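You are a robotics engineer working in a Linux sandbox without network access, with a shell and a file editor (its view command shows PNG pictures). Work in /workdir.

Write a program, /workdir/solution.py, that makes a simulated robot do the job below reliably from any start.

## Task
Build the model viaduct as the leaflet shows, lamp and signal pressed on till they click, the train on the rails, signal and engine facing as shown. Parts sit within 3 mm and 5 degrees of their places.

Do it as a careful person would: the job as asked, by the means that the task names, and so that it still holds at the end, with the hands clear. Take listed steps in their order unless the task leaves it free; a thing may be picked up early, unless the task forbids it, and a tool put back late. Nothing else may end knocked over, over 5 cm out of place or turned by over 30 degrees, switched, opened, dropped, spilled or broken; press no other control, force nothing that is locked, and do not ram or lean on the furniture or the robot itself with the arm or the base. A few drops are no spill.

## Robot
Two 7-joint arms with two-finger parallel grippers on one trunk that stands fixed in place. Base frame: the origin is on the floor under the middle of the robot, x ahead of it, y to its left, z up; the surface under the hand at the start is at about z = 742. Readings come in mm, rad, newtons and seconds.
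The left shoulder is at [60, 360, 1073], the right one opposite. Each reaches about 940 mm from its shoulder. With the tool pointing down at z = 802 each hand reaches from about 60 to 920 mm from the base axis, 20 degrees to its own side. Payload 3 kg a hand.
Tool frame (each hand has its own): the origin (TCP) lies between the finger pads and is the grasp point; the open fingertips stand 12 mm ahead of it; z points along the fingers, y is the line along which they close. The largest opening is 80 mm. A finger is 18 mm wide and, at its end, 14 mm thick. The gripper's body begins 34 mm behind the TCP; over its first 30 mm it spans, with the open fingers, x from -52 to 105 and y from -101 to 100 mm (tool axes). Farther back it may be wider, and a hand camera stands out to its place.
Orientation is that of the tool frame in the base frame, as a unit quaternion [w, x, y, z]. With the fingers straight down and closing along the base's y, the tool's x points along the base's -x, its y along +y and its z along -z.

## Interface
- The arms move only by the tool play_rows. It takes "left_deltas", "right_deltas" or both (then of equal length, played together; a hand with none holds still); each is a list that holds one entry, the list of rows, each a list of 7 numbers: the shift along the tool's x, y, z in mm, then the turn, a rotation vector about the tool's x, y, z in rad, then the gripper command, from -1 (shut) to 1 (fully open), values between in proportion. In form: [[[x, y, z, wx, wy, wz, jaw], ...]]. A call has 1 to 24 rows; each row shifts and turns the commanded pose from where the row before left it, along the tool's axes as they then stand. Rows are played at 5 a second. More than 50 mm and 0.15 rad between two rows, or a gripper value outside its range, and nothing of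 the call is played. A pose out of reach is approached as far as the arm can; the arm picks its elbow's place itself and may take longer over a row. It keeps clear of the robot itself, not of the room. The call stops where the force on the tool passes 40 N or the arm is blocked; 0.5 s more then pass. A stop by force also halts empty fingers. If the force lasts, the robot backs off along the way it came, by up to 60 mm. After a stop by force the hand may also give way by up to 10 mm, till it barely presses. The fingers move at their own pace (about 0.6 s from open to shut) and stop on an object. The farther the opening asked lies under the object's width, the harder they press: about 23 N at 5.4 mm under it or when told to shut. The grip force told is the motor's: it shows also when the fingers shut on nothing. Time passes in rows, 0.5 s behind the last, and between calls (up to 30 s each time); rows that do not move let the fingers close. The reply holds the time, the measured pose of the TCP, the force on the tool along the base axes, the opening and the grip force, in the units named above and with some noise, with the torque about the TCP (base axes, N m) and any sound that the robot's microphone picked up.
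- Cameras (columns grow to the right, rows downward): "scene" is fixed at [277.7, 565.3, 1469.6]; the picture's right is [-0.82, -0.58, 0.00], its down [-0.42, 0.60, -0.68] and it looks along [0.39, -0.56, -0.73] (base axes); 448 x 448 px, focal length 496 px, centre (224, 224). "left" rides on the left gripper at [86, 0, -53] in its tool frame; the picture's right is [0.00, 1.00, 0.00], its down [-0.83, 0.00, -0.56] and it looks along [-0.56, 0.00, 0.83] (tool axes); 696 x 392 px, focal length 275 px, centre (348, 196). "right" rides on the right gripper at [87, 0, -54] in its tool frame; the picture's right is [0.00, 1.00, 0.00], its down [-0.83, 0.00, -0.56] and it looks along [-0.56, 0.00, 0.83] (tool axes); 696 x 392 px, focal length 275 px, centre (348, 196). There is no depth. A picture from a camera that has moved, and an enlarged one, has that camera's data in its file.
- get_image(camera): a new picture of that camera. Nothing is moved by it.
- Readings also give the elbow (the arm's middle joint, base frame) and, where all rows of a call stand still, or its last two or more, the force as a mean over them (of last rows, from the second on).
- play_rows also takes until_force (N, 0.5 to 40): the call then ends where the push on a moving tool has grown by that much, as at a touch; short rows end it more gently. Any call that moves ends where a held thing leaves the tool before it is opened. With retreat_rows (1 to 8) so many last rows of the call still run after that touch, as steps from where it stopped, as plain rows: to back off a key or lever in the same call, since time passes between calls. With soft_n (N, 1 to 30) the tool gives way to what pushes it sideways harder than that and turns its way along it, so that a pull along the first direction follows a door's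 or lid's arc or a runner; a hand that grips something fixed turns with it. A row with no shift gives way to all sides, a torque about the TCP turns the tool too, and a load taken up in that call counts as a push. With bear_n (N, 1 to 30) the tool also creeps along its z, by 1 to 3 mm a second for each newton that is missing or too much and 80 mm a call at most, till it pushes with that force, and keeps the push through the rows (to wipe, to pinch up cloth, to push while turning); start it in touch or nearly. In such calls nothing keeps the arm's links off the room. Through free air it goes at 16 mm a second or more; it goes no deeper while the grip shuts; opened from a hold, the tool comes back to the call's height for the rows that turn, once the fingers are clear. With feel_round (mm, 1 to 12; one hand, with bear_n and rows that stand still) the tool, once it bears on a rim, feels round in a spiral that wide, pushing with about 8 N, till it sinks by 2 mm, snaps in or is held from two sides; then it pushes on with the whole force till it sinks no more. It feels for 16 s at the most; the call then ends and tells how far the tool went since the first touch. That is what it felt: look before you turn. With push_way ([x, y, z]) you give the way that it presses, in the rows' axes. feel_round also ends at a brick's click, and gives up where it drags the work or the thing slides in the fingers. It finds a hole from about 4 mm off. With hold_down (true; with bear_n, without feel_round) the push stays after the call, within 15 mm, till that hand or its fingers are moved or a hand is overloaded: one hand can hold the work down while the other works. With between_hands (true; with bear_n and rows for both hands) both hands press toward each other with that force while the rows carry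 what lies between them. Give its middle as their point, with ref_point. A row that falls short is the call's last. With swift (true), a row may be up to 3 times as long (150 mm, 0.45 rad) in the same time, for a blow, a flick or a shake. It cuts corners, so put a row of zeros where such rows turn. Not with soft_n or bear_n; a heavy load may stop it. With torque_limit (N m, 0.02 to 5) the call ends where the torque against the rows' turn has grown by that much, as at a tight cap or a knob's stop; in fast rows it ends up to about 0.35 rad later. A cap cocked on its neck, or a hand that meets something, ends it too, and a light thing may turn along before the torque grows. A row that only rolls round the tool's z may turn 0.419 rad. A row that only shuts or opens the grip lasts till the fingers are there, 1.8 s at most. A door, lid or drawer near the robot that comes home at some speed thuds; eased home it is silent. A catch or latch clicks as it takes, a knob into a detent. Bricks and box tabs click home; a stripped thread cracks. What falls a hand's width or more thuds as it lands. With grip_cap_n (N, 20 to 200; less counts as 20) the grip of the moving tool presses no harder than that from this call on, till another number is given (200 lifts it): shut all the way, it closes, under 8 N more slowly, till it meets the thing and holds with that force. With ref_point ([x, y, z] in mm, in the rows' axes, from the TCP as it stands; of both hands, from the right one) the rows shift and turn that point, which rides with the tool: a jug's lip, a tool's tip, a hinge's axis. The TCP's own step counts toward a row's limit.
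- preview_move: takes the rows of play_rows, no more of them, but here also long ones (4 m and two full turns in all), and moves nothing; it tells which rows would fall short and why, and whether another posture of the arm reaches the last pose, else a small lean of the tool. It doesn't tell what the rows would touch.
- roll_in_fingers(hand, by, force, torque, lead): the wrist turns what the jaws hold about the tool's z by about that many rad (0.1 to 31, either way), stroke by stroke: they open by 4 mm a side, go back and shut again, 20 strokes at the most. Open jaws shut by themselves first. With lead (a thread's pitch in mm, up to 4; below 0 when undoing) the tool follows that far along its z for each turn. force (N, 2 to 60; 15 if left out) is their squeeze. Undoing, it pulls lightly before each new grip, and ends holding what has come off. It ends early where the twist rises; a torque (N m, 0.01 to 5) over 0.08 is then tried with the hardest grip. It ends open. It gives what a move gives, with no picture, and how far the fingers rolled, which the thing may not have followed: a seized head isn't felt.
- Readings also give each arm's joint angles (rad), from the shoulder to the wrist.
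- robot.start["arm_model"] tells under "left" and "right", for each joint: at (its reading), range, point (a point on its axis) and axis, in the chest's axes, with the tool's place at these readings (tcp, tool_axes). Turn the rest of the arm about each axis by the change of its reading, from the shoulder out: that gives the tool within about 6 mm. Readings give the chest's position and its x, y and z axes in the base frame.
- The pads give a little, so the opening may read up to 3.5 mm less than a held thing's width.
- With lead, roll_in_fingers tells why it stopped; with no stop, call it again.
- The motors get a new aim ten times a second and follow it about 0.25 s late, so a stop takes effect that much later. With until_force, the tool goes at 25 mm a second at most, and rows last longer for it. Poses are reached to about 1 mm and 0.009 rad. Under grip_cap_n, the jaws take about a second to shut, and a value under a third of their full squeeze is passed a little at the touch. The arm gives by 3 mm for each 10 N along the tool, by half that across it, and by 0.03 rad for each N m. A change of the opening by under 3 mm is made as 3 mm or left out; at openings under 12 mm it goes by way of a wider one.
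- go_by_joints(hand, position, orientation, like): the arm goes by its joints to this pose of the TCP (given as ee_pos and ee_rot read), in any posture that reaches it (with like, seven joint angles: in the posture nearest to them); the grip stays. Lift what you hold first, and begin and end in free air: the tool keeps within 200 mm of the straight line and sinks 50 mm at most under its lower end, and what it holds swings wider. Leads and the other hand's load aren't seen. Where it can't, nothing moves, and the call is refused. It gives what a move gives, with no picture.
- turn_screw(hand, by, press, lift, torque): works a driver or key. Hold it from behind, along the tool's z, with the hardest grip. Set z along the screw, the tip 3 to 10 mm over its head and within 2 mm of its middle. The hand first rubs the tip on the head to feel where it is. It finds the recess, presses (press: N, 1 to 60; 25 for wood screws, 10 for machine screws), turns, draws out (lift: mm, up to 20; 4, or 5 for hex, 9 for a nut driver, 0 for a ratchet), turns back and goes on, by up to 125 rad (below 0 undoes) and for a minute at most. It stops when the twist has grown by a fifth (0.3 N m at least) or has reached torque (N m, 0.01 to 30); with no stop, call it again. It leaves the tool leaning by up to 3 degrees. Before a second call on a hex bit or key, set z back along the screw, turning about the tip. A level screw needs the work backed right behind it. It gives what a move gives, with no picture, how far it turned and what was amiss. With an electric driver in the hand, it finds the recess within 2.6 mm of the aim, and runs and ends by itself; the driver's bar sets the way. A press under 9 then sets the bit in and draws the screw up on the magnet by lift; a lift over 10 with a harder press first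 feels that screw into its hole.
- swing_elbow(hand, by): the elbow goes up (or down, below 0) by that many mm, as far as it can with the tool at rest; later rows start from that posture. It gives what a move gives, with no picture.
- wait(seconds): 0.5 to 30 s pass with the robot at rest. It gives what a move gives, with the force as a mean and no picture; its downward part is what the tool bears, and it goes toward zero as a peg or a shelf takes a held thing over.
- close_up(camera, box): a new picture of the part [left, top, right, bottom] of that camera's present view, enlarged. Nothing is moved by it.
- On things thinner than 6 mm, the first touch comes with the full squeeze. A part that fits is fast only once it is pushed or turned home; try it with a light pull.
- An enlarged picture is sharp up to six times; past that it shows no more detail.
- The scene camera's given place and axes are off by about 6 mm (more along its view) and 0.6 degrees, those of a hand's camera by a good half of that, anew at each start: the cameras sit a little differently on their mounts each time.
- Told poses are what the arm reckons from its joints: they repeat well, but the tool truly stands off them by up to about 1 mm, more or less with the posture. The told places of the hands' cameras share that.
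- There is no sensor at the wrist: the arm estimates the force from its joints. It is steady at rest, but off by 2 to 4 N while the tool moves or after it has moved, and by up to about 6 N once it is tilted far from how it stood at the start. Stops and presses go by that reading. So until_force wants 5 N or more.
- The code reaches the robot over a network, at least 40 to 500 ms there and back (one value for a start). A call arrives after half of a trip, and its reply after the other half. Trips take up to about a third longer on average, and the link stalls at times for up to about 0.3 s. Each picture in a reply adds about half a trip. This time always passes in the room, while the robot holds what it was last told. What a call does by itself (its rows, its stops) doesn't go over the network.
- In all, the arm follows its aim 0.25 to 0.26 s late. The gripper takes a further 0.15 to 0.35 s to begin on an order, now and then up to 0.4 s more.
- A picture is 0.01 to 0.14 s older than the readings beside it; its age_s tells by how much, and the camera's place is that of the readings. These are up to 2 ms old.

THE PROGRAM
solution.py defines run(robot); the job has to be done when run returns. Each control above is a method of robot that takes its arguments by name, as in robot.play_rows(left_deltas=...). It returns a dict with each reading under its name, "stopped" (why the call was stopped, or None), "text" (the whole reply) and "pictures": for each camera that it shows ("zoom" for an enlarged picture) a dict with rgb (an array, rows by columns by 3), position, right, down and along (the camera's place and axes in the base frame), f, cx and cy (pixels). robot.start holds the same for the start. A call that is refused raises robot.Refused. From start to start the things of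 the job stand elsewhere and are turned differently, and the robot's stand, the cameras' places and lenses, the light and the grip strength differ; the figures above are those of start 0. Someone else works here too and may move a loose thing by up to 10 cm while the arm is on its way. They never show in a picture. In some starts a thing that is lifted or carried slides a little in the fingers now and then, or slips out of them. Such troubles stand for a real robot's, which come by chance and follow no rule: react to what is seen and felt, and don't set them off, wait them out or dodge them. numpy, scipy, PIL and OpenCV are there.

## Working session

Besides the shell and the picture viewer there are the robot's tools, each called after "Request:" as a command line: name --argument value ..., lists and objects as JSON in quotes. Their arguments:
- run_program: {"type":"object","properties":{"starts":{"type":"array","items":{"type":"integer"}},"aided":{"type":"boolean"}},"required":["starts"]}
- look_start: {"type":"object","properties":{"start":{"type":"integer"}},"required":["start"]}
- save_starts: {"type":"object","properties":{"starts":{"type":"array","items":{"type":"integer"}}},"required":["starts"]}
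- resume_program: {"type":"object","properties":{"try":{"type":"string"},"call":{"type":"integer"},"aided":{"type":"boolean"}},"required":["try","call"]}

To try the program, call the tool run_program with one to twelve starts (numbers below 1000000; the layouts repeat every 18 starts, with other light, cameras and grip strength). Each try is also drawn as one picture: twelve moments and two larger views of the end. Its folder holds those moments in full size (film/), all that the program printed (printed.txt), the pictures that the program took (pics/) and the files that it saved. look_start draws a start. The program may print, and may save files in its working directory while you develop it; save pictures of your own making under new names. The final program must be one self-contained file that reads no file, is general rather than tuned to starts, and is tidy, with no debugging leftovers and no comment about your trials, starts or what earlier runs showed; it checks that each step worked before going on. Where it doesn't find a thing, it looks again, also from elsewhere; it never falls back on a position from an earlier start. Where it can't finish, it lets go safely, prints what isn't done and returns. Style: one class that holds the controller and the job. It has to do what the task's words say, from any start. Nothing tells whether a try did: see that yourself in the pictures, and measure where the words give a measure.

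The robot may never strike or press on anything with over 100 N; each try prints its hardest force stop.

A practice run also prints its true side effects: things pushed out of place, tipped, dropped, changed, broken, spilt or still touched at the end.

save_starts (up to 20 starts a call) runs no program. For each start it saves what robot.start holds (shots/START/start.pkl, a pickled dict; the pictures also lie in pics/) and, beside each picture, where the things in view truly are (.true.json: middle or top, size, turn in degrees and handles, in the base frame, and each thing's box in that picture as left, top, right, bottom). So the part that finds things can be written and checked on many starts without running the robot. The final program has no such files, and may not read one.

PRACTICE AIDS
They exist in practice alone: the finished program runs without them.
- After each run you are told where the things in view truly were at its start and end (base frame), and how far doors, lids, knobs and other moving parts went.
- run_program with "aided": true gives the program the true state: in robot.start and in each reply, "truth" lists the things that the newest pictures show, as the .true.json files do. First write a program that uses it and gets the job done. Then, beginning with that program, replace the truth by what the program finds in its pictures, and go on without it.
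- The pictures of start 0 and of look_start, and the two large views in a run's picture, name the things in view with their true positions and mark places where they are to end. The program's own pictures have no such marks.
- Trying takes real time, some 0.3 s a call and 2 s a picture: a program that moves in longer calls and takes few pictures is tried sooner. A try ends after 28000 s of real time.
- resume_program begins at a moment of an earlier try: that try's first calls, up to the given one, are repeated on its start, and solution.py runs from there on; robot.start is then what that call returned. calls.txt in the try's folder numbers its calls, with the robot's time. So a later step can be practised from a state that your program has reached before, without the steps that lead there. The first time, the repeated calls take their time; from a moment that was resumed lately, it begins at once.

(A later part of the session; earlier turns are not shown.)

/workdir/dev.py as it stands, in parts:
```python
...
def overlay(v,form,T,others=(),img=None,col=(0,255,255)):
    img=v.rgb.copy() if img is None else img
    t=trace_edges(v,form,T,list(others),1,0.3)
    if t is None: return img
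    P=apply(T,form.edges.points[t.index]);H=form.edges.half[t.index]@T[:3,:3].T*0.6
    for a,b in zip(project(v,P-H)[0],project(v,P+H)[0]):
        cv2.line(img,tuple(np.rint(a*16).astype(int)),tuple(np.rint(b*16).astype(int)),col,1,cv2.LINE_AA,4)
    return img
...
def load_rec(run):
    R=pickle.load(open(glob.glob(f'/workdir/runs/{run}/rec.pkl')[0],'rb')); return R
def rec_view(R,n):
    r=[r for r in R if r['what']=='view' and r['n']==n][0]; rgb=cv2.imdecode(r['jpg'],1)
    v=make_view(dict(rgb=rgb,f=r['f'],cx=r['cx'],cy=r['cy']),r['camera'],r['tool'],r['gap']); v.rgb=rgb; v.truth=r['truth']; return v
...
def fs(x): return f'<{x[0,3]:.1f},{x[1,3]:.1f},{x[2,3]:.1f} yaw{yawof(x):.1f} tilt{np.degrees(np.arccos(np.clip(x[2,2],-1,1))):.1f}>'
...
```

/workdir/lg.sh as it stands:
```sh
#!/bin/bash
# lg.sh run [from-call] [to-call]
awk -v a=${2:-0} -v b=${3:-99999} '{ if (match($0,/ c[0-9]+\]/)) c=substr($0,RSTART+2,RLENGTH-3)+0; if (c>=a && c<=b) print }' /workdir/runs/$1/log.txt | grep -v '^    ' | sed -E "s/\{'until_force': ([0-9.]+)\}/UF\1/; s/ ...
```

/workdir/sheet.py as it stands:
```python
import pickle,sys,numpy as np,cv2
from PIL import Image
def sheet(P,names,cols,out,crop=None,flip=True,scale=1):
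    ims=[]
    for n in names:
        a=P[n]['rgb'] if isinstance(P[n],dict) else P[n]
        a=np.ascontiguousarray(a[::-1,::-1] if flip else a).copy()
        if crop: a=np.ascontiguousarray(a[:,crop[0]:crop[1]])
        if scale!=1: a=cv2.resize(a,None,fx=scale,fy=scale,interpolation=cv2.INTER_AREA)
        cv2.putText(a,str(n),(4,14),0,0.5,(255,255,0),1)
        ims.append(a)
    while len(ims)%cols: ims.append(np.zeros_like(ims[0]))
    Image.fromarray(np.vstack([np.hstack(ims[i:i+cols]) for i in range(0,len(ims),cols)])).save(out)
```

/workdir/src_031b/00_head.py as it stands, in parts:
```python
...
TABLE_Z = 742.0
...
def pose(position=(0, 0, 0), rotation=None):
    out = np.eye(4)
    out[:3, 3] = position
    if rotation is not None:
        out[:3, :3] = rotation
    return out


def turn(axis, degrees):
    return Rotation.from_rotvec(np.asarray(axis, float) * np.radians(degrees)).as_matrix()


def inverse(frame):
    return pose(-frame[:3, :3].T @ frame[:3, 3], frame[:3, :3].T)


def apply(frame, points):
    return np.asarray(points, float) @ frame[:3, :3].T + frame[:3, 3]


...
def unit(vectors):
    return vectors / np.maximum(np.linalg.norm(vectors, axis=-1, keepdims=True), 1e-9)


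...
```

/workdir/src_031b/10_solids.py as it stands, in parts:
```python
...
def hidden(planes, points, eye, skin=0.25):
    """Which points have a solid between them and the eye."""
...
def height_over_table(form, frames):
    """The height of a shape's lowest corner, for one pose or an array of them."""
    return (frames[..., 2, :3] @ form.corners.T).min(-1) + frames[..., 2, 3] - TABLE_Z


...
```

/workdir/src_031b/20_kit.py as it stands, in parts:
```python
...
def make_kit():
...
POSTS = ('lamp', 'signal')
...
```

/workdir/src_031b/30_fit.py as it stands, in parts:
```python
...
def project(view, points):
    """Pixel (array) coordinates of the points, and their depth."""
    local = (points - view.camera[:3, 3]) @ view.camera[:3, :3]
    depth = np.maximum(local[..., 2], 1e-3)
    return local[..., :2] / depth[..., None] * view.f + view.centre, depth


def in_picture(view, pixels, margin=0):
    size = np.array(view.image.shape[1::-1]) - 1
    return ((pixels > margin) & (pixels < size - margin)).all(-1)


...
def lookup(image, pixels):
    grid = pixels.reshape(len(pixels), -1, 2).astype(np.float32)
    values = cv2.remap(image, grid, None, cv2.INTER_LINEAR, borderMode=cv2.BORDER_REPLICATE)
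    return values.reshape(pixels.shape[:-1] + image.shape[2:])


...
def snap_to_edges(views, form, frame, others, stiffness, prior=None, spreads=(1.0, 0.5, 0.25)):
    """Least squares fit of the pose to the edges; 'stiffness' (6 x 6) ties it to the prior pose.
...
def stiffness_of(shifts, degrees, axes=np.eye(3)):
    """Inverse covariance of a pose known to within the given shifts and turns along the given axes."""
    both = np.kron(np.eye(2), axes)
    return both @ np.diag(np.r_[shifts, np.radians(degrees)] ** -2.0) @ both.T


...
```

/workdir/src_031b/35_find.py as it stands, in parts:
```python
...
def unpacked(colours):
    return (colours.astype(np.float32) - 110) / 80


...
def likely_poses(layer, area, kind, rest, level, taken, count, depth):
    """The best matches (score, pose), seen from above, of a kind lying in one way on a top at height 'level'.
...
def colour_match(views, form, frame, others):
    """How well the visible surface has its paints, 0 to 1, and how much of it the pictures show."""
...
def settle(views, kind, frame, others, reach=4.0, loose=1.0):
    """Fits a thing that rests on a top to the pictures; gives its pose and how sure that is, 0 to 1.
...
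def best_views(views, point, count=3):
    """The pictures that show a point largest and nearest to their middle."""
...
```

```bash
cd /workdir; W=190 ./lg.sh 032_start54 0 260 | grep -v ' play ' | cut -c1-170 | head -90; cat d48.py; cat t_surv3.py
```

```text
[c3] bench 0.80 <641.1,-15.0,742.1 yaw-90.0 tilt0.7>
[c24] calibrate left 4 6 [-0.1 1.4 1.1] 1.10 <643.8,-14.5,742.0 yaw-90.0 tilt0.0>
[c47] calibrate right 4 6 [-3.6 3. 1.3] 1.18 <643.9,-14.9,742.0 yaw-90.0 tilt0.0>
[c47] found arch 0.78 <464.9,289.4,742.0 yaw89.4 tilt3.8>
[c47] found arch 0.70 <463.1,200.0,741.3 yaw164.9 tilt1.6>
[c47] found deck 0.64 <529.0,-15.6,742.6 yaw-95.3 tilt0.5>
[c47] found arch 0.63 <664.3,199.2,742.4 yaw59.9 tilt0.1>
[c47] found track 0.57 <487.1,-276.6,741.5 yaw71.5 tilt0.3>
[c47] found pier 0.72 <610.2,278.7,742.5 yaw122.9 tilt0.8>
[c47] found abutment 0.68 <744.4,170.3,743.4 yaw107.4 tilt0.4>
[c47] found abutment 0.65 <798.0,299.7,742.5 yaw100.3 tilt0.2>
[c47] found hut 0.64 <586.3,183.3,742.6 yaw3.4 tilt0.7>
[c47] found lamp 0.60 <732.9,-241.5,749.7 yaw-10.4 tilt93.4>
[c47] found pier 0.55 <755.6,52.8,742.9 yaw94.8 tilt0.9>
[c47] found engine 0.51 <751.8,-130.7,741.8 yaw-152.8 tilt1.0>
[c47] found wagon 0.41 <742.3,-65.1,742.9 yaw69.8 tilt1.1>
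[c57] closely parapet [801.7 193.4 751.2] 4 [0.0, 0.22] <802.5,198.7,742.2 yaw89.9 tilt4.8>
[c61] straighten left None
[c70] closely parapet [503.2 -19.3 749.8] 4 [0.0, 0.56] <508.1,-13.8,740.1 yaw84.7 tilt1.8>
[c80] closely parapet [801.7 193.4 751.2] 4 [0.0, 0.12] <793.7,192.7,740.4 yaw89.9 tilt8.0>
[c84] straighten left None
[c93] closely parapet [ 734.5 -281.2 751.6] 4 [0.0, 0.55] <750.4,-282.8,743.8 yaw176.7 tilt2.4>
[c100] closely signal [834.3 149.7 750.9] 2 [0.0, 0.1] <845.9,185.4,750.3 yaw-160.2 tilt98.8>
[c128] site v50 asm 0.78 <643.6,-14.7,741.7 yaw-90.0 tilt0.0> d [-0. 0. -0.] [-0. -0. 0.]
[c128] review abutment 0.72 <744.3,170.1,743.8 yaw107.3 tilt0.3>
[c128] review abutment 0.62 <798.0,299.7,742.1 yaw99.8 tilt0.4>
[c128] review pier 0.77 <609.9,278.3,742.4 yaw122.9 tilt0.3>
[c128] review pier 0.64 <754.5,52.9,743.3 yaw95.5 tilt0.2>
[c128] review hut 0.56 <585.8,182.9,742.6 yaw4.1 tilt0.1>
[c128] review arch 0.83 <465.2,289.3,741.9 yaw89.3 tilt4.5>
[c128] review arch 0.66 <462.8,200.1,741.2 yaw165.2 tilt1.5>
[c128] review arch 0.59 <663.9,199.8,742.1 yaw59.6 tilt1.0>
[c128] review deck 0.75 <528.8,-15.5,742.8 yaw-95.3 tilt0.3>
[c128] review track 0.64 <487.1,-276.7,742.1 yaw71.6 tilt0.9>
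[c128] review parapet 0.32 <504.3,-13.3,740.0 yaw84.8 tilt2.8>
[c128] review parapet 0.52 <750.1,-282.7,742.2 yaw176.7 tilt2.1>
[c128] review lamp 0.63 <732.9,-241.7,749.4 yaw-10.3 tilt93.2>
[c128] review wagon 0.42 <741.9,-64.8,742.9 yaw69.2 tilt0.8>
[c128] review engine 0.57 <751.3,-130.7,741.6 yaw-152.6 tilt0.8>
[c132] straighten right None
[c140] closely parapet [801.4 197.3 751.1] 4 [0.0, 0.22] <803.2,199.4,738.9 yaw90.0 tilt5.4>
[c149] closely parapet [506.4 22.5 751. ] 4 [0.0, 0.21] <504.9,8.7,758.8 yaw84.8 tilt2.9>
[c151] closely signal [919.1 -95.4 750.9] 0 [0.0] None
[c158] closely signal [812.9 136.4 750.9] 3 [0.0, 0.14] <813.2,159.0,750.7 yaw100.2 tilt97.0>
[c158] world [ 469. -395. 799. 365.] ['parapet', 'signal']
[c158] state 311
[c161] straighten left None
[c167] site v62 asm 0.76 <643.4,-14.8,742.2 yaw-90.0 tilt0.3> d [-0. -0. 0.] [ 0. -0.1 0. ]
[c167] review hut 0.59 <586.5,182.6,743.0 yaw2.4 tilt0.4>
[c167] review arch 0.63 <462.6,200.0,741.4 yaw165.3 tilt1.1>
[c167] review arch 0.71 <663.6,199.4,742.6 yaw59.8 tilt0.8>
[c167] review deck 0.62 <528.8,-15.7,743.1 yaw-95.2 tilt0.3>
[c167] review track 0.42 <487.2,-276.5,742.2 yaw71.6 tilt1.0>
[c167] review wagon 0.35 <741.4,-65.4,742.9 yaw71.1 tilt1.1>
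[c167] review engine 0.46 <752.3,-130.6,741.6 yaw-153.0 tilt1.2>
[c169] straighten right None
[c178] closely parapet [506.8 22.2 750.8] 4 [0.0, 0.5] <510.2,4.3,739.2 yaw84.7 tilt2.9>
[c182] straighten left None
[c191] closely signal [ 513.1 -179.5 785.7] 4 [0.0, 0.12] <494.0,-230.1,765.8 yaw161.8 tilt90.6>
[c208] straighten left None
[c221] site v84 asm 0.75 <643.7,-14.9,742.3 yaw-90.0 tilt0.1> d [-0. 0. -0.] [-0. 0.1 -0. ]
[c221] review abutment 0.69 <744.2,170.2,742.6 yaw107.2 tilt0.2>
[c221] review abutment 0.59 <797.6,299.7,742.4 yaw100.3 tilt0.1>
[c221] review pier 0.72 <609.8,278.4,742.7 yaw122.5 tilt0.1>
[c221] review pier 0.68 <754.3,52.8,743.3 yaw95.4 tilt0.3>
[c221] review hut 0.56 <586.4,182.7,742.6 yaw3.7 tilt0.2>
[c221] review arch 0.83 <465.2,289.2,742.1 yaw89.2 tilt4.4>
[c221] review arch 0.71 <462.8,199.5,741.5 yaw164.8 tilt1.6>
[c221] review arch 0.68 <663.5,198.9,742.2 yaw59.7 tilt0.5>
[c221] review deck 0.68 <529.1,-15.5,742.7 yaw-95.2 tilt0.1>
[c221] review track 0.51 <487.0,-276.4,742.2 yaw71.6 tilt1.0>
[c221] review parapet 0.49 <509.2,4.8,739.0 yaw84.7 tilt2.9>
[c221] review parapet 0.61 <750.0,-282.1,742.8 yaw176.7 tilt1.2>
[c221] review lamp 0.63 <732.6,-241.4,749.6 yaw-9.5 tilt93.3>
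[c221] review wagon 0.56 <742.0,-65.0,742.9 yaw69.5 tilt1.4>
[c221] review engine 0.57 <751.4,-130.5,742.0 yaw-152.6 tilt0.6>
[c232] closely signal [801.7 -95. 766.9] 4 [0.0, 0.09] <803.8,-116.5,750.9 yaw135.0 tilt95.0>
[c235] straighten right None
[c243] closely signal [835.7 160. 766.9] 3 [0.0, 0.1] <814.3,163.3,754.4 yaw128.2 tilt103.6>
[c243] MISHAP the signal is nowhere to be seen
[c251] site v92 asm 0.80 <643.5,-14.9,741.6 yaw-90.1 tilt0.4> d [ 0. -0.2 -0.1] [-0.1 0.1 0. ]
[c251] review abutment 0.68 <744.2,170.5,743.1 yaw107.0 tilt0.0>
[c251] review abutment 0.58 <797.8,300.1,742.8 yaw100.4 tilt0.3>
[c251] review pier 0.51 <609.9,278.9,742.8 yaw122.6 tilt0.9>
[c251] review pier 0.60 <754.2,52.9,743.0 yaw95.2 tilt0.5>
[c251] review hut 0.63 <585.7,183.3,742.6 yaw3.7 tilt0.1>
[c251] review arch 0.66 <663.8,198.8,742.5 yaw60.0 tilt0.7>
[c251] review wagon 0.54 <742.2,-65.1,742.7 yaw70.8 tilt1.8>
[c257] closely signal [813.5 126.4 766.8] 3 [0.0, 0.15] <862.2,99.2,751.0 yaw-65.8 tilt96.5>
[c257] state 342
from dev import *
R=load_rec(sys.argv[1]); ims={str(n):rec_view(R,int(n)).rgb for n in sys.argv[2:]}
sheet(ims,list(ims),2,'v/fit.png')
from dev import *
import dev,t_miss
# replays the surveys of recorded runs and compares with what those runs found
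for run in sys.argv[1:]:
    s=int(run.split('start')[1]); dev.RUNOF[s]=run; t0=time.time(); B=surveyed(s); above,vs=t_miss.survey_views(s)
    old=[(p.kind,p.frame) for p in B.parts if p.frame is not None]
    for p in B.parts: p.frame=None
    log=[]; dev.note=lambda *a: log.append(a[1:]) if a[0]=='found' else 0
    B.find_all(above,vs); out=[]
    for n,su,T in log:
        k=B.kit[n]; d=[min(farthest_apart(k,T,o@tw) for tw in k.symmetry) for m,o in old if m is k] or [-1]
        if su<.5 or n=='abutment' or not 0<=min(d)<5 or n=='wagon': out.append(f'{n[:4]}{su:.2f}'+('' if 0<=min(d)<5 else f'!{min(d):.0f}{fs(T)}'))
    print(run,[(k.name,round(s,2),fs(f)) for s,k,f in sorted(B.hints,key=lambda h:-h[0]) if any(p.kind is k for p in B.lost())][:3],round(time.time()-t0),len(above),'LOST',[p.kind.name for p in B.lost()],' '.join(out),flush=True)
```

```bash
cd /workdir; export OMP_NUM_THREADS=1 OPENBLAS_NUM_THREADS=1; python d48.py 032_start54 15 16 17 18 19 20; cat dev.py; cat t_miss.py
```

```text
import pickle,sys,json,time,glob,os
for f in sorted(glob.glob('/workdir/'+os.environ.get('SRC','src')+'/*.py')): exec(compile(open(f).read(),f,'exec'))
from PIL import Image
from sheet import sheet
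np.set_printoptions(legacy='1.25',suppress=True,precision=2,linewidth=170)
def mkview(p,fix=np.eye(4)):
    R=np.array([p['right'],p['down'],p['along']]).T; U,_,V=np.linalg.svd(R)
    return SimpleNamespace(camera=pose(p['position'],U@V)@fix,f=p['f'],centre=np.array([p['cx'],p['cy']])-.5,rgb=p['rgb'],
        image=p["rgb"],blockers=[])
def overlay(v,form,T,others=(),img=None,col=(0,255,255)):
    img=v.rgb.copy() if img is None else img
    t=trace_edges(v,form,T,list(others),1,0.3)
    if t is None: return img
    P=apply(T,form.edges.points[t.index]);H=form.edges.half[t.index]@T[:3,:3].T*0.6
    for a,b in zip(project(v,P-H)[0],project(v,P+H)[0]):
        cv2.line(img,tuple(np.rint(a*16).astype(int)),tuple(np.rint(b*16).astype(int)),col,1,cv2.LINE_AA,4)
    return img
NAMES={'scenic river base':'base','tall brick abutment':'abutment','brick pier':'pier','long brick parapet':'parapet','brick arch':'arch','viaduct deck':'deck','railway track':'track','model steam engine':'engine','model coal wagon':'wagon','model lineside hut':'hut','model lamp post':'lamp','model railway signal':'signal'}
def things_of(tr): return tr['things'] if isinstance(tr,dict) else tr
MOUNT=pose((86,0,-53),np.array([[0,1,0],[-.8273,0,-.5617],[-.5617,0,.8273]]).T)
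def realview(p,M=np.eye(4),gap=80):
    cam=told_camera(p); v=make_view(p,cam@M,cam@inverse(MOUNT),gap); v.rgb=p['rgb']; return v
def note(*a,**k): pass
note_state=note_play=note_view=note_fit=note_world=note_plan=note
def load_rec(run):
    R=pickle.load(open(glob.glob(f'/workdir/runs/{run}/rec.pkl')[0],'rb')); return R
def rec_view(R,n):
    r=[r for r in R if r['what']=='view' and r['n']==n][0]; rgb=cv2.imdecode(r['jpg'],1)
    v=make_view(dict(rgb=rgb,f=r['f'],cx=r['cx'],cy=r['cy']),r['camera'],r['tool'],r['gap']); v.rgb=rgb; v.truth=r['truth']; return v
def yawof(T): return np.degrees(np.arctan2(T[1,0],T[0,0]))
def restored(run, call=99999):
    R=load_rec(run); r=[r for r in R if r['what']=='state' and r['call']<=call][-1]; st=pickle.loads(r['blob']); start=st.pop('start')
    for p in start['pictures'].values(): p['rgb']=np.zeros(p['rgb'],np.uint8)
    B=ViaductBuilder(SimpleNamespace(start=start)); B.base.frame=st.pop('base')
    for p,(frame,slot,seen,early,*more) in zip(B.parts,st.pop('parts')):
        p.frame,p.last_seen,p.early_moves=frame,seen,early; p.pressed=bool(more and more[0])
        if slot is not None: p.slot=B.slots[slot]; p.slot.part=p
    vars(B).update(st); B.call=r['call']; return B
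def fs(x): return f'<{x[0,3]:.1f},{x[1,3]:.1f},{x[2,3]:.1f} yaw{yawof(x):.1f} tilt{np.degrees(np.arccos(np.clip(x[2,2],-1,1))):.1f}>'
def why(B,part,n=5,maxlean=70):
    kind=part.kind; gs=grasps_of(kind,part.frame); out=[]
    clouds={'fix':B.fixtures,'own':apply(part.frame,kind.skin)}
    for i,(k,T) in enumerate(B.things([part])):
        if np.linalg.norm(T[:3,3]-part.frame[:3,3])<300: clouds[k.name+str(i)]=apply(T,k.skin)
    for g in gs:
        t=part.frame@g.frame; lean=np.degrees(np.arccos(-t[2,2]))
        if lean>maxlean or abs(t[2,1])>.2: continue
        room=[solve_arm(a,[t])[1][0] for a in B.arms.values()]
        res={n:hand_gaps(t,g.opening,c) for n,c in clouds.items()}
        out.append((min(min(r[0],r[1]-2.7) for r in res.values()),f"w{g.width} lean{lean:.0f} yaw{yawof(t):.0f} room{np.array(room)} low{height_over_table(fingers(g.opening),t):.1f} "+str({n:np.array(r) for n,r in res.items() if r[0]<.5 or r[1]<3})))
    print(kind.name,fs(part.frame),len(gs),B.mat)
    for o in sorted(out,key=lambda o:-o[0])[:n]: print('   ',o[1])
def topview(B,name='v/top.png',extra=()):
    s=1.3; img=np.full((int(760*s),int(1000*s),3),235,np.uint8)
    px=lambda P:np.rint(np.c_[(500-P[:,1])*s,(1050-P[:,0])*s]).astype(np.int32)
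    n,r,f,l=B.mat; cv2.fillConvexPoly(img,px(np.array([[n,r],[f,r],[f,l],[n,l]])),(170,170,170))
    for p in px(B.fixtures[::3]): cv2.circle(img,tuple(p),1,(0,0,255),-1)
    for k,T in [*B.things(),*extra]:
        for so in k.solids: cv2.polylines(img,[cv2.convexHull(px(apply(T,so.points)))],True,(0,0,0),1)
        cv2.putText(img,getattr(k,'name','')[:4],tuple(px(T[None,:3,3])[0]+8),0,.4,(200,0,0),1)
    Image.fromarray(img).save(name)
RUNOF={**{s:f'015_start{s}' for s in (2,3,4,5)},**{s:f'017_start{s}' for s in (0,1,7,8,10,13)},**{s:f'018_start{s}' for s in (6,9,11,12,14,15,16,17)}}
def surveyed(s):
    R=load_rec(RUNOF[s]); return restored(RUNOF[s],[r for r in R if r['what']=='state'][0]['call'])
def world(s):
    B=surveyed(s); *fr,B.fixtures,B.mat=pickle.load(open(f'/workdir/v/world{s}.pkl','rb'))
    for p,f in zip(B.parts,fr): p.frame=f
    return B
from dev import *
def survey_views(s):
    R=load_rec(RUNOF[s]); c=[r for r in R if r['what']=='state'][0]['call']; vs=[rec_view(R,r['n']) for r in R if r['what']=='view' and r['call']<=c][1:]
    return [v for v in vs if -v.camera[2,2]>.965 and v.camera[2,3]>1100],vs
if __name__=='__main__':
  for s in map(int,sys.argv[1:]):
    B=surveyed(s); above,vs=survey_views(s); layer=cache(partial(plan_layer,above,BENCH))
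    for p in B.lost():
        k=p.kind; f=search(vs,layer,BENCH,k,[r for r in k.rests if (r[2,2]>.9)!=(k.name in POSTS)],B.things(),count=3)
        print(s,k.name,len(above),len(vs))
        for su,_,T in sorted(f,key=lambda t:-t[0])[:3]:
            near=best_views(vs,apply(T,k.centre)); print('    ',round(su,2),fs(T),np.array(colour_match(near,k,T,B.things())),np.array([settle([v],k,T,B.things())[1] for v in near]))
```

View /workdir/v/fit.png

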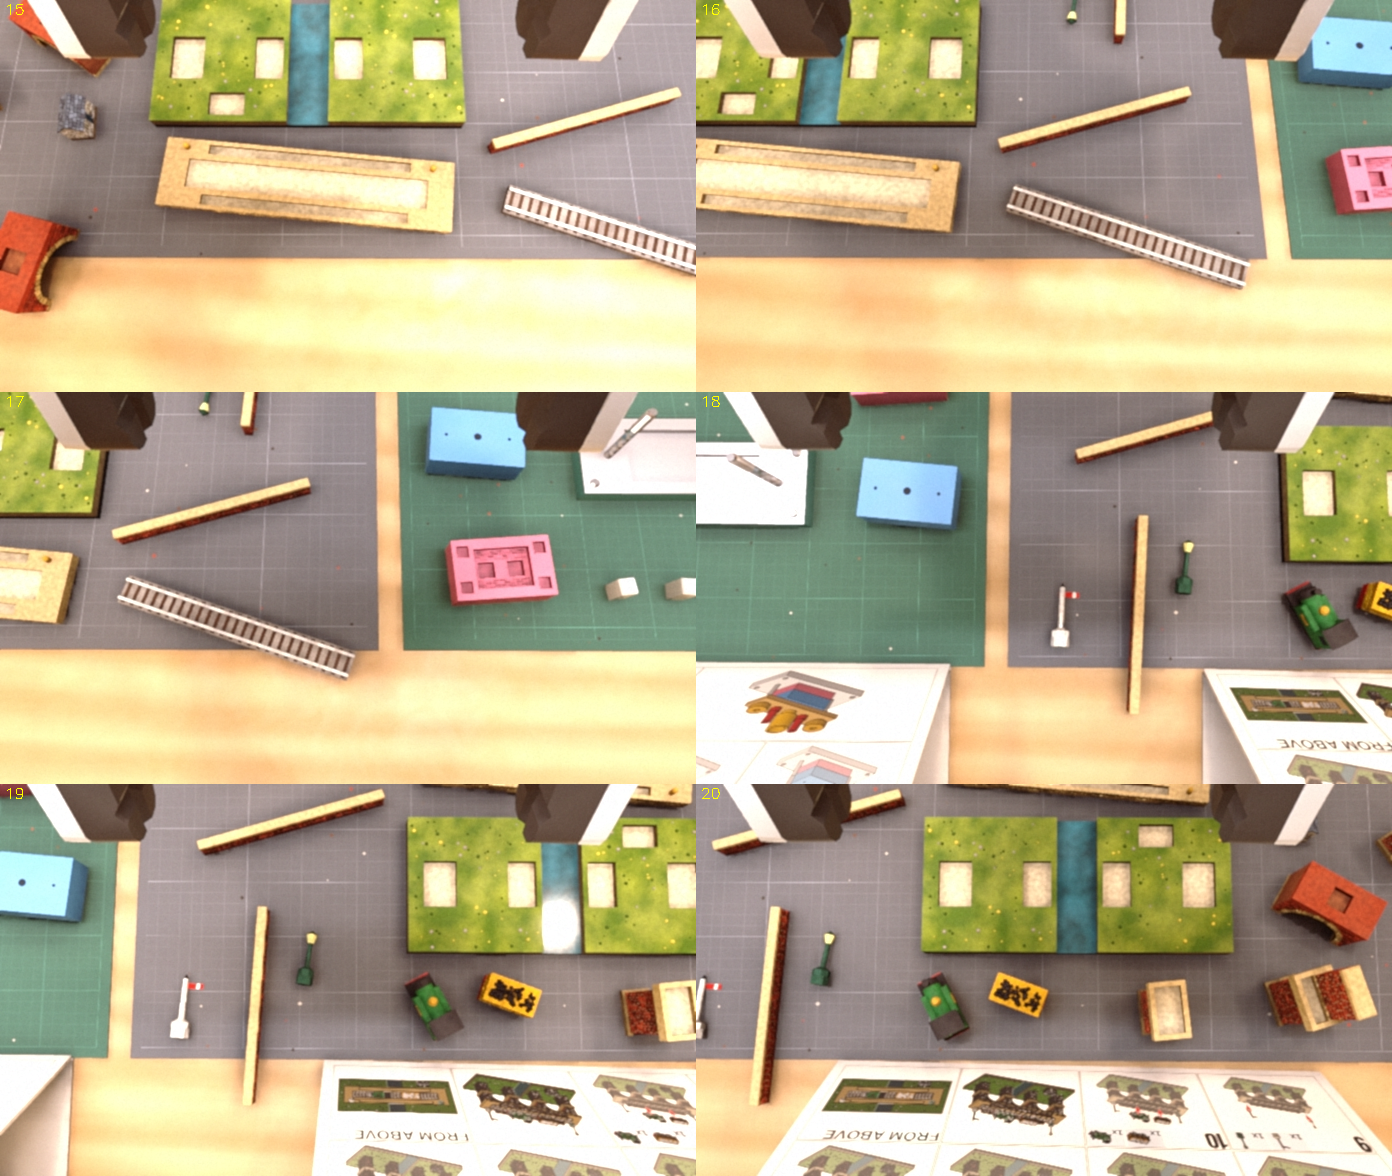

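```bash
cd /workdir; export OMP_NUM_THREADS=1 OPENBLAS_NUM_THREADS=1; cat > d53.py <<'EOF'
from dev import *
R=load_rec('032_start54'); kit=make_kit()
vs=[rec_view(R,n) for n in range(1,21)]; above=[v for v in vs if -v.camera[2,2]>.965 and v.camera[2,3]>1100]
print(len(above))
area=np.array([469,-395,799,365])+(-110,-50,50,50); layer=cache(partial(plan_layer,above,area))
for name,T in (('parapet',pose((586,-254,742),turn(Z,-73))),('parapet',pose((750,-282,742),turn(Z,-3))),('signal',None)):
    k=kit[name]
    if T is None:
        T=max((settle(best_views(vs,np.array([752,-349,750])),k,pose((753,-348,742),turn(Z,a))@r,[]) for r in k.rests[1:] for a in range(0,360,15)),key=lambda t:t[1])[0]
    near=best_views(vs,apply(T,k.centre)); F,s=settle(near,k,T,[]); print(name,fs(F),round(s,2))
    for v in near:
        own,sup,_=snap_to_edges([v],k,F,[],stiffness_of((1,1,.5),(.5,.5,1)),spreads=(.8,.4))
        pts=apply(own,k.faces.points); nr=k.faces.normals@own[:3,:3].T; px=project(v,pts)[0]
        seen=((unit(v.camera[:3,3]-pts)*nr).sum(1)>.25)&~hidden(k.planes,k.faces.points,apply(inverse(own),v.camera[:3,3]))&in_picture(v,px,2)
        print('   sup',round(sup,2),np.array(colour_match([v],k,own,[])),{p:(np.median(unpacked(lookup(v.colours,px[seen&(k.faces.paints==p)])),0),np.median(lookup(v.image,px[seen&(k.faces.paints==p)]),0)) for p in set(k.faces.paints[seen])})
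    for r in k.rests:
        if (r[2,2]>.9)!=(name in POSTS):
            print('  likely',[(round(float(s),3),fs(f)) for s,f in likely_poses(layer,area,k,r,TABLE_Z,[],6,2.5)][:6])
print(np.median(vs[15].image[150:250,450:550].reshape(-1,3),0))
EOF
python d53.py; cat src/30_fit.py
```

```text
12
parapet <587.7,-253.2,742.6 yaw-73.5 tilt1.3> 0.5
   sup 0.9 [0.13 1.  ] {'stone': (array([ 0.56, -0.1 ,  0.15], dtype=float32), array([255., 255., 206.])), 'brick': (array([-0.54,  0.43,  0.21], dtype=float32), array([113. ,  43. ,  33.5]))}
   sup 0.9 [0.54 1.  ] {'stone': (array([ 0.43, -0.03,  0.29], dtype=float32), array([255. , 241.5, 171. ])), 'brick': (array([-0.69,  0.51,  0.26], dtype=float32), array([95., 43., 26.]))}
   sup 0.92 [0.52 1.  ] {'stone': (array([ 0.47, -0.03,  0.29], dtype=float32), array([255. , 240.5, 169. ])), 'brick': (array([-0.55,  0.45,  0.26], dtype=float32), array([101.,  49.,  29.]))}
  likely [(0.309, '<505.0,23.0,742.0 yaw84.1 tilt0.0>'), (0.305, '<555.0,-17.0,742.0 yaw84.1 tilt0.0>'), (0.295, '<553.0,-39.0,742.0 yaw84.1 tilt0.0>'), (0.294, '<801.0,191.0,742.0 yaw90.0 tilt0.0>'), (0.284, '<463.0,87.0,742.0 yaw90.0 tilt0.0>'), (0.283, '<557.0,3.0,742.0 yaw84.1 tilt0.0>')]
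parapet <750.2,-282.1,742.3 yaw-3.2 tilt0.1> 0.57
   sup 0.97 [0.74 1.  ] {'stone': (array([0.43, 0.04, 0.3 ], dtype=float32), array([255. , 223. , 153.5]))}
   sup 0.85 [0.39 1.  ] {'stone': (array([ 0.56, -0.08,  0.24], dtype=float32), array([255., 251., 181.])), 'brick': (array([-0.66,  0.52,  0.26], dtype=float32), array([93., 39., 21.]))}
   sup 0.99 [0.19 1.  ] {'stone': (array([ 0.5 , -0.08,  0.29], dtype=float32), array([255., 251., 176.]))}
  likely [(0.309, '<505.0,23.0,742.0 yaw84.1 tilt0.0>'), (0.305, '<555.0,-17.0,742.0 yaw84.1 tilt0.0>'), (0.295, '<553.0,-39.0,742.0 yaw84.1 tilt0.0>'), (0.294, '<801.0,191.0,742.0 yaw90.0 tilt0.0>'), (0.284, '<463.0,87.0,742.0 yaw90.0 tilt0.0>'), (0.283, '<557.0,3.0,742.0 yaw84.1 tilt0.0>')]
signal <779.5,-349.7,750.9 yaw-93.7 tilt95.9> 0.48
   sup 0.85 [0.59 1.  ] {'scarlet': (array([-0.11,  0.5 ,  0.06], dtype=float32), array([180.,  82.,  73.])), 'white': (array([ 0.44, -0.03,  0.04], dtype=float32), array([238., 218., 206.]))}
   sup 0.82 [0.37 1.  ] {'scarlet': (array([0.06, 0.45, 0.04], dtype=float32), array([231., 103.,  96.])), 'white': (array([ 0.57, -0.08, -0.01], dtype=float32), array([255., 253., 247.]))}
   sup 0.84 [0.46 0.52] {'scarlet': (array([0.11, 0.5 , 0.01], dtype=float32), array([216., 100.,  94.])), 'black': (array([-0.14,  0.  , -0.03], dtype=float32), array([95. , 82. , 79.5])), 'white': (array([ 0.45, -0.03,  0.01], dtype=float32), array([231. , 208.5, 193. ]))}
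  likely [(0.121, '<806.8,-69.6,750.4 yaw78.0 tilt96.7>'), (0.117, '<805.9,34.8,750.4 yaw84.0 tilt96.7>'), (0.113, '<805.9,-82.8,750.4 yaw-84.0 tilt96.7>'), (0.113, '<811.9,160.8,750.4 yaw84.0 tilt96.7>'), (0.11, '<805.6,133.4,750.4 yaw-114.0 tilt96.7>'), (0.11, '<810.8,62.4,750.4 yaw78.0 tilt96.7>')]
  likely [(0.054, '<514.0,-194.6,749.5 yaw155.3 tilt90.6>'), (0.053, '<850.9,190.6,749.5 yaw83.3 tilt90.6>'), (0.052, '<506.0,-216.6,749.5 yaw155.3 tilt90.6>'), (0.05, '<470.0,-322.6,749.5 yaw155.3 tilt90.6>'), (0.05, '<478.0,-298.6,749.5 yaw155.3 tilt90.6>'), (0.049, '<825.4,196.9,749.5 yaw173.3 tilt90.6>')]
  likely [(0.058, '<812.4,180.0,750.4 yaw-174.0 tilt96.7>'), (0.058, '<806.2,-67.2,750.4 yaw174.0 tilt96.7>'), (0.054, '<807.2,142.3,750.4 yaw-24.0 tilt96.7>'), (0.051, '<848.8,191.8,750.4 yaw84.0 tilt96.7>'), (0.05, '<810.4,70.0,750.4 yaw-174.0 tilt96.7>'), (0.049, '<806.2,-109.2,750.4 yaw174.0 tilt96.7>')]
  likely [(0.075, '<806.2,-80.8,750.3 yaw-174.0 tilt96.1>'), (0.072, '<806.2,-116.8,750.3 yaw-174.0 tilt96.1>'), (0.068, '<474.4,-324.8,750.3 yaw-12.0 tilt96.1>'), (0.068, '<809.3,145.4,750.3 yaw-180.0 tilt96.1>'), (0.065, '<780.6,-346.7,750.3 yaw-90.0 tilt96.1>'), (0.065, '<805.6,40.0,750.3 yaw-6.0 tilt96.1>')]
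[232. 185. 129.]
# ---------------------------------------------------------------- fitting a shape to pictures

def project(view, points):
    """Pixel (array) coordinates of the points, and their depth."""
    local = (points - view.camera[:3, 3]) @ view.camera[:3, :3]
    depth = np.maximum(local[..., 2], 1e-3)
    return local[..., :2] / depth[..., None] * view.f + view.centre, depth


def in_picture(view, pixels, margin=0):
    size = np.array(view.image.shape[1::-1]) - 1
    return ((pixels > margin) & (pixels < size - margin)).all(-1)


def log_light(rgb):
    return np.log(rgb.astype(np.float32) + 25)


def lookup(image, pixels):
    grid = pixels.reshape(len(pixels), -1, 2).astype(np.float32)
    values = cv2.remap(image, grid, None, cv2.INTER_LINEAR, borderMode=cv2.BORDER_REPLICATE)
    return values.reshape(pixels.shape[:-1] + image.shape[2:])


def unblocked(view, points, bodies):
    """Which points the view sees past the given (shape, pose) pairs and past the hand's own parts."""
    eye = view.camera[:3, 3]
    free = np.ones(len(points), bool)
    rays = unit(points - eye)
    for form, frame in [*bodies, *view.blockers]:
        middle = apply(frame, form.centre) - eye
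        near = free & (np.linalg.norm(np.cross(rays, middle), axis=1) < form.radius)
        if near.any():
            back = inverse(frame)
            free[near] = ~hidden(form.planes, apply(back, points[near]), apply(back, eye))
    return free


def trace_edges(view, form, frame, others, reach, width):
    """Looks across each visible edge piece, 'reach' mm to both sides, for colour steps 'width' mm wide.

    Gives per piece its step strength at evenly spaced offsets, and how a move of the shape shifts it.
    """
    edges = form.edges
    points = apply(frame, edges.points)
    half = edges.half @ frame[:3, :3].T
    ray = unit(points - view.camera[:3, 3])
    facing = np.einsum('nkj,nj->nk', edges.normals, ray @ frame[:3, :3]) < 0
    weight = np.where(facing.all(1), edges.crisp, facing.any(1))
    across = np.cross(half, ray)
    weight = weight * np.minimum(np.linalg.norm(across, axis=1), 2.0)
    pixels, depth = project(view, points)
    keep = np.flatnonzero((weight > 0.1) & in_picture(view, pixels, 4) & (depth > 20))
    keep = keep[unblocked(view, points[keep], [*((member, frame @ place) for member, place in form.members), *others])]
    if len(keep) == 0:
        return None
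    points, half, across, pixels = points[keep], half[keep], unit(across[keep]), pixels[keep]
    pixel_size = np.median(depth[keep]) / view.f
    step = max(0.7 * pixel_size, width / 3)
    wide = max(2, round(width / step))
    count = max(4, round(reach / step))
    offsets = np.arange(-count - wide, count + wide + 1) * step
    along = (project(view, points + half)[0] - pixels)[:, None, None]
    sideways = (project(view, points + across)[0] - pixels)[:, None, None]
    grid = pixels[:, None, None] + offsets[:, None, None] * sideways + np.linspace(-1, 1, 7)[:, None] * along
    profile = log_light(lookup(view.image, grid)).mean(2)
    kernel = np.sin(np.linspace(-np.pi, np.pi, 2 * wide + 3))[1:-1]
    change = ndimage.correlate1d(profile, kernel / kernel.clip(0).sum(), axis=1)[:, wide:-wide]
    brighter = change.mean(2, keepdims=True)
    strength = np.sqrt(brighter[..., 0] ** 2 + 3 * ((change - brighter) ** 2).sum(2))
    lever = points - apply(frame, form.centre)
    return SimpleNamespace(strength=strength, offsets=offsets[wide:-wide], step=step, weight=weight[keep],
                           jacobian=np.hstack([across, np.cross(lever, across)]), index=keep, pixels=pixels)


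def trace_all(views, form, frame, others, reach, width):
    traces = [trace_edges(view, form, frame, others, reach, width) for view in views]
    return [trace for trace in traces if trace is not None]


def nearest_steps(trace, expected, spread):
    """Per edge piece the offset of the best colour step near the expected one, and how far to trust it."""
    s = trace.strength
    peak = (s[:, 1:-1] >= s[:, :-2]) & (s[:, 1:-1] > s[:, 2:])
    bend = np.minimum(s[:, :-2] - 2 * s[:, 1:-1] + s[:, 2:], -1e-6)
    where = trace.offsets[1:-1] + trace.step * (0.5 * (s[:, :-2] - s[:, 2:]) / bend).clip(-0.5, 0.5)
    clear = s[:, 1:-1] ** 2 / (s[:, 1:-1] ** 2 + 0.07 ** 2)
    nearness = 1 / (1 + ((where - expected[:, None]) / spread) ** 2) ** 2
    best = (peak * clear * nearness * s[:, 1:-1] ** 0.3).argmax(1)
    rows = np.arange(len(s))
    return where[rows, best], (peak * clear * nearness)[rows, best]


def slide_to_edges(views, form, frame, others, moves, reach):
    """Tries all combinations of the moves (twists at their largest) and keeps the one that suits the edges best."""
    traces = trace_all(views, form, frame, others, 1.6 * reach, max(0.6, reach / 5))
    if not traces:
        return frame
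    twists = np.array(list(product(np.linspace(-1, 1, 15), repeat=len(moves)))) @ moves
    score = 0
    for trace in traces:
        clear = trace.strength / (trace.strength + 0.12)
        clear -= clear.mean(1, keepdims=True)
        column = np.rint((twists @ trace.jacobian.T - trace.offsets[0]) / trace.step).astype(int)
        score = score + clear[np.arange(len(clear)), column.clip(0, clear.shape[1] - 1)] @ trace.weight
    return twisted(frame, twists[np.argmax(score)], apply(frame, form.centre))


def share_found(form, traces, found):
    """The share of the edges that were found; those of each direction count, so that a few long lines won't do."""
    weight = np.concatenate([trace.weight for trace in traces])
    direction = np.abs(form.edges.half[np.concatenate([trace.index for trace in traces])]).argmax(1)
    amount = np.bincount(direction, weight)
    share = (np.bincount(direction, weight * found) + 2 * np.average(found, weights=weight)) / (amount + 2)
    return np.exp(np.average(np.log(share + 0.01), weights=amount ** 0.35))


def snap_to_edges(views, form, frame, others, stiffness, prior=None, spreads=(1.0, 0.5, 0.25)):
    """Least squares fit of the pose to the edges; 'stiffness' (6 x 6) ties it to the prior pose.

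    Gives the pose, the share of the edges that were found, and the information matrix of the fit.
    """
    prior = frame if prior is None else prior
    support, information = 0.0, np.zeros((6, 6))
    for spread in spreads:
        traces = trace_all(views, form, frame, others, 3 * spread, 0.6 * spread)
        if not traces:
            break
        centre = apply(frame, form.centre)
        drift = np.r_[centre - apply(prior, form.centre), rotation_between(prior, frame)]
        twist = np.zeros(6)
        for _ in range(5):
            information, pull, found = np.zeros((6, 6)), np.zeros(6), []
            for trace in traces:
                noise = max(spread, 1.2 * trace.step)
                where, trust = nearest_steps(trace, trace.jacobian @ twist, noise)
                weighted = trace.jacobian.T * (trust * trace.weight) / (4 * noise ** 2)
                information += weighted @ trace.jacobian
                pull += weighted @ where
                found.append(np.minimum(1, 2.5 * trust))
            twist = np.linalg.solve(information + stiffness, pull - stiffness @ drift)
        frame = twisted(frame, twist, centre)
        support = share_found(form, traces, np.concatenate(found))
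    return frame, support, information


def stiffness_of(shifts, degrees, axes=np.eye(3)):
    """Inverse covariance of a pose known to within the given shifts and turns along the given axes."""
    both = np.kron(np.eye(2), axes)
    return both @ np.diag(np.r_[shifts, np.radians(degrees)] ** -2.0) @ both.T


def sureness_of(support, colour, showing=1.0):
    """How sure a fit is, 0 to 1, from the share of its edges that were found, its colours, and how much of it shows."""
    return support ** 2 * colour ** 0.5 * min(1.0, 0.4 + showing)


def fit_in_hand(view, kind, frame, others, reach):
    """Fits a part that may have slid or swung between the pads by 'reach' mm; gives its pose and how sure that is."""
    axes = view.tool[:3, :3]
    if reach:
        swing = min(reach / kind.radius, 0.3) * axes[:, 1]
        lever = apply(frame, kind.centre) - view.tool[:3, 3]
        moves = np.array([np.r_[reach * axes[:, 0], 0, 0, 0], np.r_[reach * axes[:, 2], 0, 0, 0], np.r_[np.cross(swing, lever), swing]])
        frame = slide_to_edges([view], kind, frame, others, moves, reach)
    stiffness = stiffness_of((3, 1, 3) if reach else (1.5, 1, 0.4), (1, 4, 1), axes)
    if kind.name in POSTS:
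        spin = np.r_[0, 0, 0, frame[:3, 2]]
        stiffness = np.linalg.inv(np.linalg.inv(stiffness) + np.radians(3) ** 2 * np.outer(spin, spin))
    frame, support, _ = snap_to_edges([view], kind, frame, others, stiffness)
    return frame, sureness_of(support, *colour_match([view], kind, frame, others))
```

```bash
cd /workdir; export OMP_NUM_THREADS=1 OPENBLAS_NUM_THREADS=1; cat > d54.py <<'EOF'
from dev import *
R=load_rec('032_start54'); kit=make_kit(); k=kit['parapet']
ns=[r['n'] for r in R if r['what']=='view' and 583<=r['call']<=592]; print(ns); vs=[rec_view(R,n) for n in ns]
wrong=pose((579.8,-256.1,754.5),turn(Z,-73.4)@turn(X,180)); wrong=settle(vs,k,wrong,[],loose=5)
c=[settle(vs,k,pose((575.5,-257,742),turn(Z,a))@r,[],loose=l) for r in k.rests[1:] for a in (-73.4,106.6) for l in (1,5)]
for f,s in [wrong,*c]: print(fs(f),round(s,2),round(height_over_table(k,f),1),[np.array(colour_match([v],k,f,[]))[0].round(2) for v in vs])
best=max(c,key=lambda t:t[1])
ims={}
for n,v in zip(ns,vs): ims[f'{n}w']=overlay(v,k,wrong[0]); ims[f'{n}b']=overlay(v,k,best[0])
sheet(ims,list(ims)[:6],2,'v/fit.png')
print(len(k.faces.points))
EOF
python d54.py
```

```text
[177, 178, 179, 180]
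<579.7,-255.9,752.7 yaw-73.4 tilt176.6> 0.57 -8.0 [0.59, 0.78, 0.9, 0.45]
<568.2,-259.0,746.0 yaw-73.4 tilt89.4> 0.21 0.0 [0.28, 0.44, 0.51, 0.5]
<568.2,-259.0,745.9 yaw-73.4 tilt88.8> 0.21 -0.2 [0.28, 0.44, 0.51, 0.5]
<584.3,-254.6,747.0 yaw106.5 tilt88.7> 0.42 1.0 [0.59, 0.68, 0.59, 0.47]
<583.9,-254.7,746.5 yaw106.5 tilt83.6> 0.53 0.7 [0.74, 0.73, 0.66, 0.49]
<571.3,-261.0,760.4 yaw106.6 tilt179.6> 0.3 -0.3 [0.39, 0.48, 0.36, 0.23]
<571.1,-260.8,760.7 yaw106.5 tilt178.8> 0.32 -0.6 [0.38, 0.49, 0.33, 0.23]
<571.3,-261.0,760.4 yaw-73.4 tilt179.6> 0.34 -0.2 [0.44, 0.6, 0.63, 0.3]
<571.1,-260.9,760.6 yaw-73.5 tilt178.8> 0.37 -0.5 [0.43, 0.6, 0.63, 0.29]
877
```

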